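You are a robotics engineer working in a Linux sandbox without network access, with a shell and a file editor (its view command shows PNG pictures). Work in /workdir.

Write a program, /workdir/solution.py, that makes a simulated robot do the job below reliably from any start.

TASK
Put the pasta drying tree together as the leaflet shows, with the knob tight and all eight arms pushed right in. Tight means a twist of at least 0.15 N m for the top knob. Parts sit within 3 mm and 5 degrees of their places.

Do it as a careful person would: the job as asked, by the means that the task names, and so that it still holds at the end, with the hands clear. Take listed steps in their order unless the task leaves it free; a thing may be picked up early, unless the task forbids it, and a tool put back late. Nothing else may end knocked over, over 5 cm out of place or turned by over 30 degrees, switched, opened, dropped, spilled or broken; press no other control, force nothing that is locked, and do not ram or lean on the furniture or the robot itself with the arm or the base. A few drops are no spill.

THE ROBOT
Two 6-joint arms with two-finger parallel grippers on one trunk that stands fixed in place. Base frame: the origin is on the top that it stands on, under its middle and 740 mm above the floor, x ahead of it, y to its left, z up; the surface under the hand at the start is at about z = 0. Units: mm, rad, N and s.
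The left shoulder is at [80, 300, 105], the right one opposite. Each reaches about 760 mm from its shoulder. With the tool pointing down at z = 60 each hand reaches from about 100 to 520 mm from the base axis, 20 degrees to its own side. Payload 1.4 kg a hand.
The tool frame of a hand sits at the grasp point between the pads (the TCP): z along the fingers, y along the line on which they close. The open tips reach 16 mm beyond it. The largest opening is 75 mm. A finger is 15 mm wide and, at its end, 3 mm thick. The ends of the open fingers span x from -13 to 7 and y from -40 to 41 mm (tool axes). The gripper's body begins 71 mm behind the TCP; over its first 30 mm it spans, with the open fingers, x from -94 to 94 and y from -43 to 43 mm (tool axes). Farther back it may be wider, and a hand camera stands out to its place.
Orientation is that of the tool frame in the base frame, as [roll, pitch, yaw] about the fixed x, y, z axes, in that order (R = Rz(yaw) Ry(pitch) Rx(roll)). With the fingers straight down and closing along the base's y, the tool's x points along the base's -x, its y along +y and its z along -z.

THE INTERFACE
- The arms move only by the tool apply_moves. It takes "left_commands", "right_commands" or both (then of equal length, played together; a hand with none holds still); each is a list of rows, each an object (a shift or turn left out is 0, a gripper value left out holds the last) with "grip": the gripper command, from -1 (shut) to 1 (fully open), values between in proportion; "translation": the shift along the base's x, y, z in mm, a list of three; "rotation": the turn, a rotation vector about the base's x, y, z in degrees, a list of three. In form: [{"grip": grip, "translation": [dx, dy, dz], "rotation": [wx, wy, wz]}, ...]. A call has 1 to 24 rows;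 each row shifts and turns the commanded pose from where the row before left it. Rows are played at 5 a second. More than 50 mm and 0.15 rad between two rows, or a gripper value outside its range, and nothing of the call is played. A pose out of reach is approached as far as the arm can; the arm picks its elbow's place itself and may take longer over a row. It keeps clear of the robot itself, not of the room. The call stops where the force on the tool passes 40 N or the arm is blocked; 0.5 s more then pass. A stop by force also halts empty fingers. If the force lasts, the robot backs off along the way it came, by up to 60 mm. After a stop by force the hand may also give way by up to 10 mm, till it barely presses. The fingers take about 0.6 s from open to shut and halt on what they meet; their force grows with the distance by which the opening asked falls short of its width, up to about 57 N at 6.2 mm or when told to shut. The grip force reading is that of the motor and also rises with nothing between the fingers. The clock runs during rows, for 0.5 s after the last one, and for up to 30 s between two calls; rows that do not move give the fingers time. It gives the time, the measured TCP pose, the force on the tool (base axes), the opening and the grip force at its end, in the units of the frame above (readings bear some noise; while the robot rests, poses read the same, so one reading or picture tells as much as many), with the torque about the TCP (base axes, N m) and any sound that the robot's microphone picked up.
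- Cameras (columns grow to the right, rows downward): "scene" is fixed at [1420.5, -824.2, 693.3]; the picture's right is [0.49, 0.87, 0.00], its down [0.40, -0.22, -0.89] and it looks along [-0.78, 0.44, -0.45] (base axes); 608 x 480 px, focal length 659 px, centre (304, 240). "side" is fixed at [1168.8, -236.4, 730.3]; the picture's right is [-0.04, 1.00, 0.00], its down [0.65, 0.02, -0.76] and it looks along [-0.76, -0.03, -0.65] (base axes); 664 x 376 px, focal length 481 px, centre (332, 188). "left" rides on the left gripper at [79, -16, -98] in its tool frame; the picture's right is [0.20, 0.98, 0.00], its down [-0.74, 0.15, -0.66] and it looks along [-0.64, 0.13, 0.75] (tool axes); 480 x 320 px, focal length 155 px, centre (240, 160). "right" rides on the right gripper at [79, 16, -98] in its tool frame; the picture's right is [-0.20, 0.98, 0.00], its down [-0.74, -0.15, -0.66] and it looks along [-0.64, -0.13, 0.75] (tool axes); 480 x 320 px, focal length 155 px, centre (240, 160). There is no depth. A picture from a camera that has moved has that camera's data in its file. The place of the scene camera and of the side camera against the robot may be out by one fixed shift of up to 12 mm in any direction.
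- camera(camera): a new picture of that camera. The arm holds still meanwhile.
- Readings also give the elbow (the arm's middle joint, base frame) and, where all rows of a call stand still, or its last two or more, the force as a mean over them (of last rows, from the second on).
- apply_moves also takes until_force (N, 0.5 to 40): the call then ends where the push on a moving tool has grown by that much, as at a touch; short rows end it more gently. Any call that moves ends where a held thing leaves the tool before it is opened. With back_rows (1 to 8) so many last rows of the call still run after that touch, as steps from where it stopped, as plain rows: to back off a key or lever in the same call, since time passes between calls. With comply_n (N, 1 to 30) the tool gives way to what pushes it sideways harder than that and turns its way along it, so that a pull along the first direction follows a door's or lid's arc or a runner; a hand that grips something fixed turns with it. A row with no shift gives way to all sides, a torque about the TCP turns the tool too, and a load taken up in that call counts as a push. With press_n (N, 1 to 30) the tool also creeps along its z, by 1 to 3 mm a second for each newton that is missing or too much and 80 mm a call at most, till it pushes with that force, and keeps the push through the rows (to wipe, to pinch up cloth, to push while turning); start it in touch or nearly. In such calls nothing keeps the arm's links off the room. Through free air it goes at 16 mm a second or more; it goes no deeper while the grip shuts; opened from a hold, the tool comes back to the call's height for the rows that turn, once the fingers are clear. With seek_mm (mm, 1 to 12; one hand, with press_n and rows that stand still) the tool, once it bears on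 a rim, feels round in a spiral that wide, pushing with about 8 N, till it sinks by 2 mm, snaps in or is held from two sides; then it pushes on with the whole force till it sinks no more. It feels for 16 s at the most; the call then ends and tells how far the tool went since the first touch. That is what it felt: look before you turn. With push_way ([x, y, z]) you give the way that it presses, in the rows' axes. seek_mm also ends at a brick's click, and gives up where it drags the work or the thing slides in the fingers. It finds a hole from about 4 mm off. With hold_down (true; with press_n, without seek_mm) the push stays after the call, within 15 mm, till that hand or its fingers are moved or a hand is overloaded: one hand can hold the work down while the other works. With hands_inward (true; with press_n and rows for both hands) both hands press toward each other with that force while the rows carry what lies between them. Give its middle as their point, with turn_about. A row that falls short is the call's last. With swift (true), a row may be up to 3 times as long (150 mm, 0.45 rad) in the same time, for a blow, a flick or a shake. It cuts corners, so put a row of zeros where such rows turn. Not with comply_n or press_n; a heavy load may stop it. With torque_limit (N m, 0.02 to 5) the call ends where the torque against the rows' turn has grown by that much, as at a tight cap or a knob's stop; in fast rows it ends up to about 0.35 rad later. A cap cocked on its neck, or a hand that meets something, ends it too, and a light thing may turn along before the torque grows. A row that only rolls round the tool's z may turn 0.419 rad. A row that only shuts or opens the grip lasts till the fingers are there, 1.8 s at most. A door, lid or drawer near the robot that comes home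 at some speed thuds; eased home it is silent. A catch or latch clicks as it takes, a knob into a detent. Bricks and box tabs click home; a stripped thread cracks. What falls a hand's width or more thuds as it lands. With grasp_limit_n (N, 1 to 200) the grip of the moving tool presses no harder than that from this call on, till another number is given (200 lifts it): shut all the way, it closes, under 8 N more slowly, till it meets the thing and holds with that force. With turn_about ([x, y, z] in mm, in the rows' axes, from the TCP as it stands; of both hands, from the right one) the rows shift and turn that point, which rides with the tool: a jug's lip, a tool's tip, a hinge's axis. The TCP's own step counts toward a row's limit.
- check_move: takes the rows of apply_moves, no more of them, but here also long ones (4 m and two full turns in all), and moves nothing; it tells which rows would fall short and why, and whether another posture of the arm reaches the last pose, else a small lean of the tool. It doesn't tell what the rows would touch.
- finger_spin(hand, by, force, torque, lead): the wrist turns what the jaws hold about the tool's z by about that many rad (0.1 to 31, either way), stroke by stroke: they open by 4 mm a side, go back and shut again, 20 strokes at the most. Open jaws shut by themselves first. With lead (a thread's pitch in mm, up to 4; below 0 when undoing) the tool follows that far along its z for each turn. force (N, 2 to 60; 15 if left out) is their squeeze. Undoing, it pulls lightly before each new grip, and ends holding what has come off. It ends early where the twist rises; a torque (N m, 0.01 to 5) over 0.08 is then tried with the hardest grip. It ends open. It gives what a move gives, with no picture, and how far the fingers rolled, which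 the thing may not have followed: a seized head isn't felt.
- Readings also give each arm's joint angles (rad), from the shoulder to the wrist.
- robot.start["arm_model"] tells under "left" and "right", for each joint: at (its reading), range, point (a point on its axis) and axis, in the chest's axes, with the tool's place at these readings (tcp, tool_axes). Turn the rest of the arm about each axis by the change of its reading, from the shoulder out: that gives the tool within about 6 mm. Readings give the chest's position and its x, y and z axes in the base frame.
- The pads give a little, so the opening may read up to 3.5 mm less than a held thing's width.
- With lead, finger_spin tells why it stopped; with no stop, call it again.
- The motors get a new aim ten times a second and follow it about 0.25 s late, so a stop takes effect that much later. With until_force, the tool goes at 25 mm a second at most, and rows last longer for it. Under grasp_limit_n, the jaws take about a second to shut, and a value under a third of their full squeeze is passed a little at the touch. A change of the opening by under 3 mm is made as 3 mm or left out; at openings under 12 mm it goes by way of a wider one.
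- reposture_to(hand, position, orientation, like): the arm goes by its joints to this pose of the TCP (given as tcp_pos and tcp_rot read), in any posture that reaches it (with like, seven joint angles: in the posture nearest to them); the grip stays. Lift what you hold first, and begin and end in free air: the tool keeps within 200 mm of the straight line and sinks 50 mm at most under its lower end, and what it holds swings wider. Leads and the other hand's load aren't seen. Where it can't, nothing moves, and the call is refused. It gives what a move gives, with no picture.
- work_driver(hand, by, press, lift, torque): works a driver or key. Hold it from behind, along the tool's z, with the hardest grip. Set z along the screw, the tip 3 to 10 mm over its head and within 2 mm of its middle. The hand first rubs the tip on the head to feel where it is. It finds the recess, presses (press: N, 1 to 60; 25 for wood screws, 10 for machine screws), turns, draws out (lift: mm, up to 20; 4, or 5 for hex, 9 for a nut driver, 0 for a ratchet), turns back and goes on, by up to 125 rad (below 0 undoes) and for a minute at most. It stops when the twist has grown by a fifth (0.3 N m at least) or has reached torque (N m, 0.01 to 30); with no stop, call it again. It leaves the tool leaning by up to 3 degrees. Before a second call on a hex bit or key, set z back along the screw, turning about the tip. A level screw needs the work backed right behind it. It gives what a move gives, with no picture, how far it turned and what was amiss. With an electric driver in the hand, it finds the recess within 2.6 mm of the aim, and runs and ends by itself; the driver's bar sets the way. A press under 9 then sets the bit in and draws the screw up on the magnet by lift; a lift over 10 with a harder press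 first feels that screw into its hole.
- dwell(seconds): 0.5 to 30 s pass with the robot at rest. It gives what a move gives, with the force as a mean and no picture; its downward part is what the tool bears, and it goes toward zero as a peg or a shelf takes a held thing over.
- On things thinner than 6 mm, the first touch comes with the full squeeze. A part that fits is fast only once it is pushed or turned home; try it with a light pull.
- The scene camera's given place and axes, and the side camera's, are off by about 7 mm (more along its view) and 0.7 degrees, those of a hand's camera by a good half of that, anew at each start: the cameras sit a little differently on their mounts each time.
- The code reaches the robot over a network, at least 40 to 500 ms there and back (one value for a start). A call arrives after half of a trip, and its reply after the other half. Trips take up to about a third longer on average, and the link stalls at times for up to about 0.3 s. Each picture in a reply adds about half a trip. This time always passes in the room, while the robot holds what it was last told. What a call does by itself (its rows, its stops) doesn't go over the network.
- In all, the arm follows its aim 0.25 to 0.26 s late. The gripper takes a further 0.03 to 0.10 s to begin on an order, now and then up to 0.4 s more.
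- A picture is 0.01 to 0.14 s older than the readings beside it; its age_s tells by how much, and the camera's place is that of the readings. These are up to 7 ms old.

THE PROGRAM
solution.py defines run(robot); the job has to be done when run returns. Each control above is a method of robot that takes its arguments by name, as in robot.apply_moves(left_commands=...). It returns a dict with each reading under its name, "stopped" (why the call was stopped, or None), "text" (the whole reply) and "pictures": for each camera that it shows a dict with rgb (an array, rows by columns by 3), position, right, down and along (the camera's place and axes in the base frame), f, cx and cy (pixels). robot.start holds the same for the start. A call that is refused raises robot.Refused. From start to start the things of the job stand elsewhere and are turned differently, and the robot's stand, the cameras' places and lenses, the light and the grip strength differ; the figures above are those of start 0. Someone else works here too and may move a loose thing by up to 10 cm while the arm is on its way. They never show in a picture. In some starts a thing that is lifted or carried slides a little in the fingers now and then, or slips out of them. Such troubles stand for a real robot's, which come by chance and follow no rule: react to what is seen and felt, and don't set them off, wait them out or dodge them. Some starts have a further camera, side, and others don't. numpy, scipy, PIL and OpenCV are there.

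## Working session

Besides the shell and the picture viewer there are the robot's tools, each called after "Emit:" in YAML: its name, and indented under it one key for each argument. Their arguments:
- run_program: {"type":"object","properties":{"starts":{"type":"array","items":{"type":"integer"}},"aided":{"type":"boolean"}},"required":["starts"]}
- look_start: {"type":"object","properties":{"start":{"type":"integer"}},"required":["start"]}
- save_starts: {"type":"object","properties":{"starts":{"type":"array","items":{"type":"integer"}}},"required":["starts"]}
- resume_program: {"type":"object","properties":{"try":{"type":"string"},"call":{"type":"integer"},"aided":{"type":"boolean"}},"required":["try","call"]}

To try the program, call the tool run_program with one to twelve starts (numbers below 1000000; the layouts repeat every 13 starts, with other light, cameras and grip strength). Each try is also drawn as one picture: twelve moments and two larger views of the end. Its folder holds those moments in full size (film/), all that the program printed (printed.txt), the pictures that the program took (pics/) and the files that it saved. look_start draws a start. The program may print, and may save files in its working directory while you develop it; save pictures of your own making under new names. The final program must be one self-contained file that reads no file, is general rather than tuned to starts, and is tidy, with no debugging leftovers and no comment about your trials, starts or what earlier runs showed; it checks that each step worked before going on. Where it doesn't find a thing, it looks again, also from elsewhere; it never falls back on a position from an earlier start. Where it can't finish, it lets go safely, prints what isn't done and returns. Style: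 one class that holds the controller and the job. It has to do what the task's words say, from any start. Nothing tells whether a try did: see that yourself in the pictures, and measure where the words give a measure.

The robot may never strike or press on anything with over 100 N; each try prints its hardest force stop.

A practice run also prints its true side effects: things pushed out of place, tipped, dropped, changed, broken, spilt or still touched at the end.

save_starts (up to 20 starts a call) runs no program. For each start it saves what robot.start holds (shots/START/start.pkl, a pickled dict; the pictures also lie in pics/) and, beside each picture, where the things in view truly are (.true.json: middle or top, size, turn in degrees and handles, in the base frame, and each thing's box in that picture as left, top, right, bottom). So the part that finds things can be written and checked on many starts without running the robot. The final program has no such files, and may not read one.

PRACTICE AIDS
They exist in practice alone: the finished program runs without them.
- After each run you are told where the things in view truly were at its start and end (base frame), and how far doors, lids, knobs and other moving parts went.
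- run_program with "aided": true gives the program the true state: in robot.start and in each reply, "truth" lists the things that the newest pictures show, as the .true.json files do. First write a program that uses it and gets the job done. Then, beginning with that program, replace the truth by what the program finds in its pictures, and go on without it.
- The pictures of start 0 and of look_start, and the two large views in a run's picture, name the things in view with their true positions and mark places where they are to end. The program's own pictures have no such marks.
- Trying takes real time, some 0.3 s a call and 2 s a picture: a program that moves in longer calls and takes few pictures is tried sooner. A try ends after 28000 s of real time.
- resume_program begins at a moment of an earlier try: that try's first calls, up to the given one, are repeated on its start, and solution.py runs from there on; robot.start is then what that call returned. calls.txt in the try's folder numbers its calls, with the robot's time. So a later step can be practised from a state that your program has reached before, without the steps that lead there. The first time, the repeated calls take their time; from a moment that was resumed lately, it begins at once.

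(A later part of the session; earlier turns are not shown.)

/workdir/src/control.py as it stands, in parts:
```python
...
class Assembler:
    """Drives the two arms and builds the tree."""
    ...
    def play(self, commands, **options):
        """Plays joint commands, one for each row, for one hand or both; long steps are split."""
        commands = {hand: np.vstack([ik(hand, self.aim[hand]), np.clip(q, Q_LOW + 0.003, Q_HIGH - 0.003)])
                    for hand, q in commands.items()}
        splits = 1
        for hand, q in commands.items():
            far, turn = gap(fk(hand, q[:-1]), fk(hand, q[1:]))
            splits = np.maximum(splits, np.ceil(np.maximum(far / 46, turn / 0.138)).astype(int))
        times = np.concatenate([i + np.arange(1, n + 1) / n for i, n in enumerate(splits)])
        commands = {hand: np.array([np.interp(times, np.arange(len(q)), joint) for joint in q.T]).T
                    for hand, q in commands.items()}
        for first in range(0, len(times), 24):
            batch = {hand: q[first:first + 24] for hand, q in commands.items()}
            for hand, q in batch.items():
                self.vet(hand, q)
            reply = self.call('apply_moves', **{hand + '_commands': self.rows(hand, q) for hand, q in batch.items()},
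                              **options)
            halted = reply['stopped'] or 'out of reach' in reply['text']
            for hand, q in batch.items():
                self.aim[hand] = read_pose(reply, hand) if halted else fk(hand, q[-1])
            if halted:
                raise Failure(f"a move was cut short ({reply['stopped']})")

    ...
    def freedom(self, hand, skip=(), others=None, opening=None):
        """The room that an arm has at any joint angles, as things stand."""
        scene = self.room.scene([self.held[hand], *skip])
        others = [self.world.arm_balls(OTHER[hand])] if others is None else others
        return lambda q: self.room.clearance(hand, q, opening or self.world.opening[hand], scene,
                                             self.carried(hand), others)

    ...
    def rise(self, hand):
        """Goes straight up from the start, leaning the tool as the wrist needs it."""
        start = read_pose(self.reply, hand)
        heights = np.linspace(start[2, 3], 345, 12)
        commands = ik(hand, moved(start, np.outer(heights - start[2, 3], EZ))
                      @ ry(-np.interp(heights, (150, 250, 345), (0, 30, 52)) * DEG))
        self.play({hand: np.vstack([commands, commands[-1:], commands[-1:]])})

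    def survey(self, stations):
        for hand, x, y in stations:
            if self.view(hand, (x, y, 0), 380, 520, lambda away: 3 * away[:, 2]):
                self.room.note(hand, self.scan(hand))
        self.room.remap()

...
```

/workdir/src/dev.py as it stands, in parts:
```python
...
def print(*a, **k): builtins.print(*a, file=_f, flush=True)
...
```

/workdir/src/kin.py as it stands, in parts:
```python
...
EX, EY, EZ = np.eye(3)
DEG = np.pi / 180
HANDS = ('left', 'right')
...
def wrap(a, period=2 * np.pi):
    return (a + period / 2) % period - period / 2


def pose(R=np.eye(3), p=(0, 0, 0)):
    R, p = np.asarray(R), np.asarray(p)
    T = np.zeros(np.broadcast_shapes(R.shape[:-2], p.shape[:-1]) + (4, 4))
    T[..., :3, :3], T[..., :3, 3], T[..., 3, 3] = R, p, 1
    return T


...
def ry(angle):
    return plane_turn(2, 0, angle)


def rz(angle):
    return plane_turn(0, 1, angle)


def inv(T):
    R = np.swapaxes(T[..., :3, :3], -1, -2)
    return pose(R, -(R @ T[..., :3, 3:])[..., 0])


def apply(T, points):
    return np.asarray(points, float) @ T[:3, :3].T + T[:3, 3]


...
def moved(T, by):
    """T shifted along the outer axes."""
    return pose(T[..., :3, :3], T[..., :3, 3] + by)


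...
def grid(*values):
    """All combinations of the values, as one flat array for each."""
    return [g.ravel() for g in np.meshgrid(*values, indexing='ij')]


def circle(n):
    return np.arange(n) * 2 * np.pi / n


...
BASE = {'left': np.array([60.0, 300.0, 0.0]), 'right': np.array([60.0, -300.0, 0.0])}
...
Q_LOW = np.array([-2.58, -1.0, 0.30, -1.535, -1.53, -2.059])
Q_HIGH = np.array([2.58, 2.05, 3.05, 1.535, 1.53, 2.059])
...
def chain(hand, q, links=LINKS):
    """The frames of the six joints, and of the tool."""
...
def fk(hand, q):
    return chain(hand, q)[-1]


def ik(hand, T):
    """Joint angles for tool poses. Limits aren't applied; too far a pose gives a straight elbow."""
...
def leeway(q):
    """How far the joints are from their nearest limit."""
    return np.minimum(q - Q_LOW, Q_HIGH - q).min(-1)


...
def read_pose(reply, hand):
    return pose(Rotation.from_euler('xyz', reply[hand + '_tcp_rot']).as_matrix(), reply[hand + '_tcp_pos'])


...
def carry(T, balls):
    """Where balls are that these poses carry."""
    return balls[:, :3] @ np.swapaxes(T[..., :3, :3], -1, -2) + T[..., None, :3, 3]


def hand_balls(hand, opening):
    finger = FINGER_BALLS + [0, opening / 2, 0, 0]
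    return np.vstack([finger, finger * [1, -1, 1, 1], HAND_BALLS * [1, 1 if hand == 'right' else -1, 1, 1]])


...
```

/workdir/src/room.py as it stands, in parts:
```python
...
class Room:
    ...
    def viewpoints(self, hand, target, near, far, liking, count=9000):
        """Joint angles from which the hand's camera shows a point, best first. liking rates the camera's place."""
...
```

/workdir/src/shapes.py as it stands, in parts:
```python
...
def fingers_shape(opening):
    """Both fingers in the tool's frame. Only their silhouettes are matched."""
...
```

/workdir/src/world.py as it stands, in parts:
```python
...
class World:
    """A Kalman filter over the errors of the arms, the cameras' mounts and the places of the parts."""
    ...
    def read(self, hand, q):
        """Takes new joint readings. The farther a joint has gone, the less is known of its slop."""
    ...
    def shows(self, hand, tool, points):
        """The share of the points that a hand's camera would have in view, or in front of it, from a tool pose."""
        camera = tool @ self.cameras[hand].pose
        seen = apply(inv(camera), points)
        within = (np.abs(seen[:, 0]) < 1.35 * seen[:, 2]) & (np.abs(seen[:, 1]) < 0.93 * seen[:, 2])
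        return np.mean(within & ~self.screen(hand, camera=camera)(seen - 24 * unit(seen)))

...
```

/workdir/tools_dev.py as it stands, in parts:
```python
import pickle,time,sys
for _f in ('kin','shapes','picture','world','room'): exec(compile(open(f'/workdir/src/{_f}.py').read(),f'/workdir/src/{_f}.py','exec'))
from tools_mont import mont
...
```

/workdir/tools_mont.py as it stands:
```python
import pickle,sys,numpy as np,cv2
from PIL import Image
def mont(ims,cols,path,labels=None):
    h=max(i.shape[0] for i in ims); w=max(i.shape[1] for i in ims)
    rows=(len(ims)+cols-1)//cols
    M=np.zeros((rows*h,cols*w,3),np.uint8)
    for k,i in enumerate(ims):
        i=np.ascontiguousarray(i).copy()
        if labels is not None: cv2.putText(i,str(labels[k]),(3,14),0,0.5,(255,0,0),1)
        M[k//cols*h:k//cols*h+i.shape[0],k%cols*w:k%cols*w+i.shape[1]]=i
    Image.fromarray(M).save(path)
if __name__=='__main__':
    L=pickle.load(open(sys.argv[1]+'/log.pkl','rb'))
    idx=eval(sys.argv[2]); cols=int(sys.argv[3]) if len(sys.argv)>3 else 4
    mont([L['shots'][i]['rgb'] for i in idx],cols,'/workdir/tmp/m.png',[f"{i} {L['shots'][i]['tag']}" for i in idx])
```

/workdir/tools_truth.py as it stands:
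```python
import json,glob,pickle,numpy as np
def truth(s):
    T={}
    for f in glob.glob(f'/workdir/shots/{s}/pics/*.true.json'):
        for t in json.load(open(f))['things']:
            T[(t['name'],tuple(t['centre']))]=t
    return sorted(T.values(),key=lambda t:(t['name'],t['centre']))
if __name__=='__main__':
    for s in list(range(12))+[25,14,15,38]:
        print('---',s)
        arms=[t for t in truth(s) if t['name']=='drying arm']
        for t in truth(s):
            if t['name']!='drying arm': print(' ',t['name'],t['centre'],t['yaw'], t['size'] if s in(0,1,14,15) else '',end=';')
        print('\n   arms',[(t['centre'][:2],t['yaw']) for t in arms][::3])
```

Emit:
run_program:
  starts: [0,4]

```text
start 0: the program ran to its end; ended at 6 s after 2 calls; force stops 0; side effects: none; picture: runs/009_start0/film.png
truly, at the start (base frame, mm): lower cross foot middle [310.0, -325.0, 15.0], turned 78.0 degrees; upper cross foot middle [256.0, -39.0, 15.0], turned -86.0 degrees; pasta tree post middle [519.0, -335.0, 14.0], turned 142.0 degrees; pale hub middle [407.0, -185.0, 13.0], turned -136.0 degrees; drying arm middle [671.0, -428.0, 18.0], turned 138.0 degrees; drying arm middle [647.0, -406.0, 18.0], turned 138.0 degrees; drying arm middle [624.0, -384.0, 18.0], turned 138.0 degrees; drying arm middle [600.0, -363.0, 18.0], turned 138.0 degrees; dark hub middle [547.0, -530.0, 13.0], turned -1.0 degrees; drying arm middle [153.0, 82.0, 18.0], turned 144.0 degrees; drying arm middle [128.0, 101.0, 18.0], turned 144.0 degrees; drying arm middle [102.0, 120.0, 18.0], turned 144.0 degrees; drying arm middle [76.0, 139.0, 18.0], turned 144.0 degrees; spacer collar middle [185.0, -179.0, 15.0], turned -51.0 degrees; top knob middle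 [19.0, 167.0, 18.0], turned -118.0 degrees; leaflet middle [426.0, -649.0, 133.0], turned 134.0 degrees
truly, at the end (base frame, mm): lower cross foot middle [310.0, -325.0, 15.0], turned 78.0 degrees; upper cross foot middle [256.0, -39.0, 15.0], turned -86.0 degrees; pasta tree post middle [519.0, -335.0, 14.0], turned 142.0 degrees; pale hub middle [407.0, -185.0, 13.0], turned -136.0 degrees; drying arm middle [671.0, -428.0, 18.0], turned 138.0 degrees; drying arm middle [647.0, -406.0, 18.0], turned 138.0 degrees; drying arm middle [624.0, -384.0, 18.0], turned 138.0 degrees; drying arm middle [600.0, -363.0, 18.0], turned 138.0 degrees; dark hub middle [547.0, -530.0, 13.0], turned -1.0 degrees; drying arm middle [153.0, 82.0, 18.0], turned 144.0 degrees; drying arm middle [128.0, 101.0, 18.0], turned 144.0 degrees; drying arm middle [102.0, 120.0, 18.0], turned 144.0 degrees; drying arm middle [76.0, 139.0, 18.0], turned 144.0 degrees; spacer collar middle [185.0, -179.0, 15.0], turned -51.0 degrees; top knob middle [19.0, 167.0, 18.0], turned -118.0 degrees; leaflet middle [426.0, -649.0, 133.0], turned 134.0 degrees

start 4: the program ran to its end; ended at 35 s after 11 calls; force stops 0; side effects: none; picture: runs/009_start4/film.png
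truly, at the start (base frame, mm): lower cross foot middle [258.0, -188.0, 15.0], turned 29.0 degrees; upper cross foot middle [237.0, -33.0, 15.0], turned -169.0 degrees; pasta tree post middle [213.0, -524.0, 14.0], turned 80.0 degrees; pale hub middle [210.0, -359.0, 13.0], turned -81.0 degrees; drying arm middle [286.0, -733.0, 18.0], turned 102.0 degrees; drying arm middle [280.0, -701.0, 18.0], turned 102.0 degrees; drying arm middle [273.0, -670.0, 18.0], turned 102.0 degrees; drying arm middle [266.0, -639.0, 18.0], turned 102.0 degrees; dark hub middle [138.0, -751.0, 13.0], turned -150.0 degrees; drying arm middle [276.0, 57.0, 18.0], turned 95.0 degrees; drying arm middle [273.0, 89.0, 18.0], turned 95.0 degrees; drying arm middle [270.0, 121.0, 18.0], turned 95.0 degrees; drying arm middle [267.0, 153.0, 18.0], turned 95.0 degrees; spacer collar middle [104.0, 97.0, 15.0], turned 165.0 degrees; top knob middle [311.0, 218.0, 18.0], turned 149.0 degrees; dowel rest middle [272.0, 104.0, 8.0], turned -175.0 degrees
truly, at the end (base frame, mm): lower cross foot middle [258.0, -188.0, 15.0], turned 29.0 degrees; upper cross foot middle [237.0, -33.0, 15.0], turned -169.0 degrees; pasta tree post middle [213.0, -524.0, 14.0], turned 80.0 degrees; pale hub middle [210.0, -359.0, 13.0], turned -81.0 degrees; drying arm middle [286.0, -733.0, 18.0], turned 102.0 degrees; drying arm middle [280.0, -701.0, 18.0], turned 102.0 degrees; drying arm middle [273.0, -670.0, 18.0], turned 102.0 degrees; drying arm middle [266.0, -639.0, 18.0], turned 102.0 degrees; dark hub middle [138.0, -751.0, 13.0], turned -150.0 degrees; drying arm middle [276.0, 57.0, 18.0], turned 95.0 degrees; drying arm middle [273.0, 89.0, 18.0], turned 95.0 degrees; drying arm middle [270.0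, 121.0, 18.0], turned 95.0 degrees; drying arm middle [267.0, 153.0, 18.0], turned 95.0 degrees; spacer collar middle [104.0, 97.0, 15.0], turned 165.0 degrees; top knob middle [311.0, 218.0, 18.0], turned 149.0 degrees; stoneware mixing bowl middle [-135.0, 200.0, 63.0], turned 90.0 degrees
```

```bash
cd /workdir && tail -n 12 runs/009_start0/log.txt runs/009_start4/log.txt
```

```text
==> runs/009_start0/log.txt <==
Traceback (most recent call last):
  File "solution.py", line 1317, in run
    for h in HANDS: d.rise(h)
                    ~~~~~~^^^
  File "solution.py", line 1240, in rise
    self.play({hand: np.vstack([commands, commands[-1:], commands[-1:]])})
    ~~~~~~~~~^^^^^^^^^^^^^^^^^^^^^^^^^^^^^^^^^^^^^^^^^^^^^^^^^^^^^^^^^^^^^
  File "solution.py", line 1108, in play
    raise Failure(f"a move was cut short ({reply['stopped']})")
<run_path>.Failure: a move was cut short (stopped in row 9 (right hand): the arm was blocked; the commanded pose is now the measured one)

[2 #0 t=6] END wall 4 robot 4 cpu 0

==> runs/009_start4/log.txt <==
[2 #0 t=8] risen [array([-0.74, -7.21, 72.63, 65.3 ,  0.03, -0.99]), array([ 0.59, -7.29, 71.96, 66.04, -0.21,  0.78])]
[11 #3 t=34] CHECKPOINT survey wall 22 robot 21 cpu 1
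[11 #3 t=34] END wall 22 robot 21 cpu 1
```

```bash
cd /workdir && ls runs/009_start0/film; cat runs/009_start0/calls.txt | cut -c1-300; ./py - <<'EOF'
exec(open('/workdir/tools_dev.py').read())
L=pickle.load(open('runs/009_start0/log.pkl','rb'))
print(L['log'][-1][1]['text'][:900]); print(ik('right',read_pose(L['start'],'right'))/DEG, ik('right',read_pose(L['log'][-1][1],'right'))/DEG)
from PIL import Image; import glob
fs=sorted(glob.glob('runs/009_start0/film/*')); mont([np.array(Image.open(f).convert('RGB')) for f in fs[-2:]],2,'tmp/m.png')
EOF
```

```text
00_0s.png
01_0s.png
02_0s.png
03_6s.png
04_6s.png
05_6s.png
06_6s.png
07_6s.png
08_6s.png
09_6s.png
10_6s.png
11_6s.png
1 3.9 s apply_moves
2 6.1 s apply_moves
time: 6.1
left_tcp_pos: [395.3, 294.7, 334.4]
left_tcp_rot: [-3.122, 0.86, -3.133]
left_ft_force: [0.2, 0.2, 0.4]
left_moment: [0.0, -0.02, 0.01]
left_gripper_width: 75.0
left_grasp_force: 0.1
left_joint angles: [0.012, -0.134, 0.0, 1.269, 1.145, 1.567, 0.014]
left_elbow: [45.0, 300.0, 367.1]
right_tcp_pos: [209.9, -647.9, 225.8]
right_tcp_rot: [-3.049, 0.456, -3.095]
right_ft_force: [2.8, -0.1, 2.0]
right_moment: [-0.04, 0.16, -0.06]
right_gripper_width: 75.0
right_grasp_force: 0.0
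right_joint angles: [-1.236, 0.353, 0.0, 0.995, 1.562, 1.164, -1.215]
right_elbow: [95.9, -405.1, 352.9]
right joints allow a turn about the tool's z of: [0.0, -0.873]
the right forearm leant on something, up to 25 N
chest position: [0.0, -0.0, 105.0]
chest axes: [[1.0, -0.0002, 0.0], [0.0002, 1.0, -0.0001], [0.0, 0.0001, 1.0]]
stops so far: 1
stopped in row 9 (right hand): the arm was blocked; the commanded 
[-61.75  20.57  80.29  79.6    0.67 -62.07] [-70.88  20.15  57.    89.46 -23.23 -69.56]
```

View /workdir/tmp/m.png

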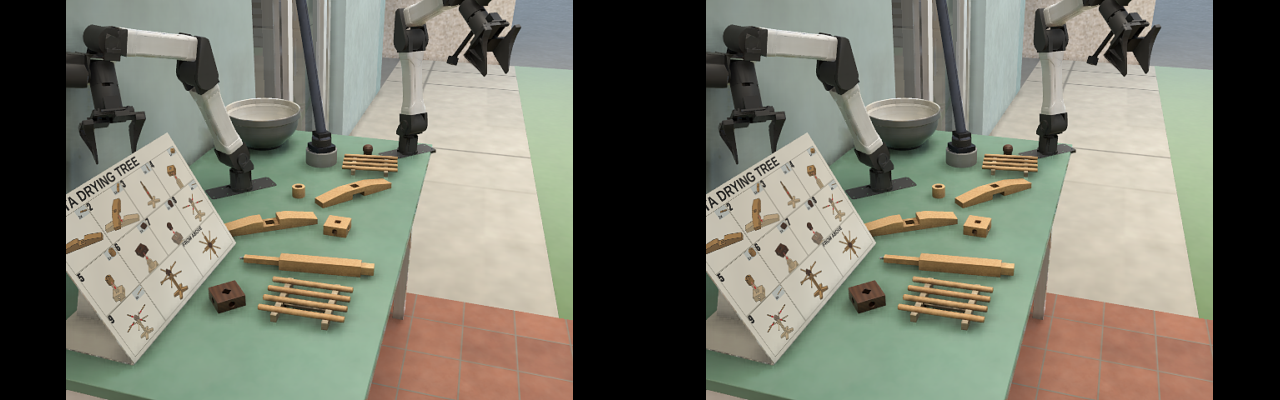

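```bash
cd /workdir && ./py - <<'EOF'
s=open('/workdir/src/control.py').read()
old=s[s.index("        start = read_pose(self.reply, hand)\n"):s.index("    def survey")]
new='''        start, facing = read_pose(self.reply, hand), rz(self.world.joints[hand][0])
        heights = np.linspace(start[2, 3], 345, 12)
        lean = facing @ ry(-np.interp(heights, (start[2, 3], 250, 345), (0, 34, 55)) * DEG) @ inv(facing)
        commands = ik(hand, moved(lean @ pose(start[:3, :3]), start[:3, 3] + np.outer(heights - start[2, 3], EZ)))
        self.play({hand: np.vstack([commands, commands[-1:], commands[-1:]])})

'''
s=s.replace(old,new).replace("Q_LOW + 0.003, Q_HIGH - 0.003","Q_LOW + 0.02, Q_HIGH - 0.02")
open('/workdir/src/control.py','w').write(s)
EOF
sed -i "s/'world','room')/'world','room','control')/" tools_dev.py
cat > tmp/v1.py <<'EOF'
exec(open('/workdir/tools_dev.py').read())
L=pickle.load(open('runs/009_start4/log.pkl','rb'))
class Rb: start=L['start']
d=Assembler(Rb); W=d.world
for h in HANDS: W.read(h,ik(h,read_pose(L['log'][1][1],h)))
for h,x,y in [('right', 150, -700), ('right', 330, -600), ('right', 580, -560), ('right', 600, -330), ('right', 380, -380), ('right', 400, -130), ('right', 170, -120),('left', 280, -80), ('left', 230, 110), ('left', 30, 130), ('left', -120, 100)]:
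    t0=time.time(); c=d.room.viewpoints(h,np.array([x,y,0.]),380,520,lambda a:3*a[:,2]); f=d.freedom(h)(c); C=(fk(h,c)@W.cameras[h].pose)[:,:3,3]
    ok=np.flatnonzero(f>18); print(h,x,y,len(c),len(ok),ok[:5],C[ok[:2]].round().tolist(),[W.shows(h,T,np.array([[x,y,0.]])) for T in fk(h,c[ok[:5]])],time.time()-t0)
EOF
./py tmp/v1.py
```

```text
right 150 -700 357 0 [] [] [] 0.02416849136352539
right 330 -600 389 0 [] [] [] 0.024096012115478516
right 580 -560 627 0 [] [] [] 0.03327631950378418
right 600 -330 643 0 [] [] [] 0.0343930721282959
right 380 -380 166 0 [] [] [] 0.014059782028198242
right 400 -130 327 0 [] [] [] 0.02110123634338379
right 170 -120 24 0 [] [] [] 0.008442401885986328
left 280 -80 428 0 [] [] [] 0.02530956268310547
left 230 110 52 0 [] [] [] 0.009516239166259766
left 30 130 3 0 [] [] [] 0.0072324275970458984
left -120 100 108 0 [] [] [] 0.01152658462524414
```

```bash
cd /workdir && cat > tmp/v2.py <<'EOF'
exec(open('/workdir/tools_dev.py').read())
st=pickle.load(open('shots/4/start.pkl','rb')); W=World(st,np.random.default_rng(0)); rng=W.rng; h='right'; M=W.mounts[h]
q=rng.uniform(Q_LOW,Q_HIGH,(400000,6)); q[:,0]=0; q[:,1]=rng.uniform(-.6,.25,len(q)); q=q[leeway(q)>7*DEG]
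q=q[fk(h,q)[:,2,2]<-0.3]; F=chain(h,q); B=hand_balls(h,75); low=(carry(F[6],B)[...,2]-B[:,3]).min(1); k=(low>282)&(low<330); q=q[k]; C=F[6][k]@M; print(len(q))
r,a=grid(np.arange(100,760,30),circle(90)); P=BASE[h]+np.stack([r*np.cos(a),r*np.sin(a),0*r],1); fs=fingers_shape(75)
out=[]
for qi,Ci in zip(q,C):
    def pr(P): X=apply(inv(Ci),P); return 155*X[:,:2]/np.maximum(X[:,2:],1),X
    u,X=pr(P); ok=(X[:,2]>1)&(np.abs(u[:,0])<232)&(np.abs(u[:,1])<152)&~((u[:,1]>-25)&(np.abs(u[:,0])<135)&(u[:,1]>np.abs(u[:,0])-85))
    J=np.stack([pr(P+EX)[0]-u,pr(P+EY)[0]-u],-1); res=np.linalg.svd(J,compute_uv=False)[:,1]*ok
    out.append(np.minimum(res,0.45).reshape(-1,90))
    if len(out)>2500: break
out=np.array(out); ring=np.sort(out,2)[:,:,-10]   # resolution held over 40 deg
rs=np.arange(100,760,30)
for name,m in (('near',(rs>=130)&(rs<400)),('far',(rs>=400)&(rs<730)),('all',(rs>=130)&(rs<730))):
    for i in np.argsort(-(ring[:,m].mean(1)+ring[:,m].min(1)))[:3]:
        print(name,(q[i]/DEG).round(),C[i,:3,3].round()-BASE[h],ring[i,::2],'az',wrap(a.reshape(-1,90)[0][np.flatnonzero(out[i,10]>.15)]).round(2)[[0,-1]]/DEG if (out[i,10]>.15).any() else '')
EOF
./py tmp/v2.py
```

```text
4127
near [  0.   1.  72.  69. -21.  82.] [299. 140. 421.] [0.   0.45 0.45 0.45 0.44 0.39 0.   0.   0.   0.   0.  ] az [12.03 48.13]
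near [   0.    1.   76.   67.   32. -103.] [ 301. -140.  434.] [0.   0.45 0.45 0.45 0.43 0.4  0.   0.   0.   0.   0.  ] az [-60.16 -20.05]
near [  0.  -2.  76.  67. -19.  92.] [309. 137. 428.] [0.45 0.45 0.45 0.43 0.43 0.41 0.35 0.   0.   0.   0.  ] az [16.04 56.15]
far [  0. -19.  94.  77. -33. 110.] [241. 129. 436.] [0.   0.39 0.4  0.41 0.42 0.39 0.38 0.37 0.36 0.32 0.28] az [ 24.06 119.75]
far [  0.   1.  72.  75. -29. 108.] [330. 130. 456.] [0.41 0.43 0.42 0.4  0.39 0.38 0.37 0.36 0.34 0.29 0.26] az [28.07 88.24]
far [  0.   7.  69.  66. -23. 109.] [379. 128. 442.] [0.45 0.44 0.43 0.42 0.41 0.4  0.38 0.36 0.34 0.29 0.25] az [24.06 64.17]
all [  0.   1.  72.  75. -29. 108.] [330. 130. 456.] [0.41 0.43 0.42 0.4  0.39 0.38 0.37 0.36 0.34 0.29 0.26] az [28.07 88.24]
all [  0.   7.  69.  66. -23. 109.] [379. 128. 442.] [0.45 0.44 0.43 0.42 0.41 0.4  0.38 0.36 0.34 0.29 0.25] az [24.06 64.17]
all [  0.   4.  71.  69. -27. 110.] [356. 129. 454.] [0.45 0.44 0.42 0.41 0.39 0.39 0.37 0.35 0.33 0.29 0.25] az [32.09 76.2 ]
```

```bash
cd /workdir && wc -l src/*.py && cat mk.sh py
```

```text
  203 src/control.py
   60 src/dev.py
  224 src/kin.py
  159 src/picture.py
  178 src/room.py
  231 src/shapes.py
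  254 src/world.py
   17 src/x1.py
 1326 total
#!/bin/bash
cd /workdir/src; cat $(for f in "$@"; do echo $f.py; done) > ../solution.py; python3 -m py_compile ../solution.py
#!/bin/bash
PYTHONPATH=$PYTHONPATH:/workdir OMP_NUM_THREADS=1 OPENBLAS_NUM_THREADS=1 exec python3 "$@"
```

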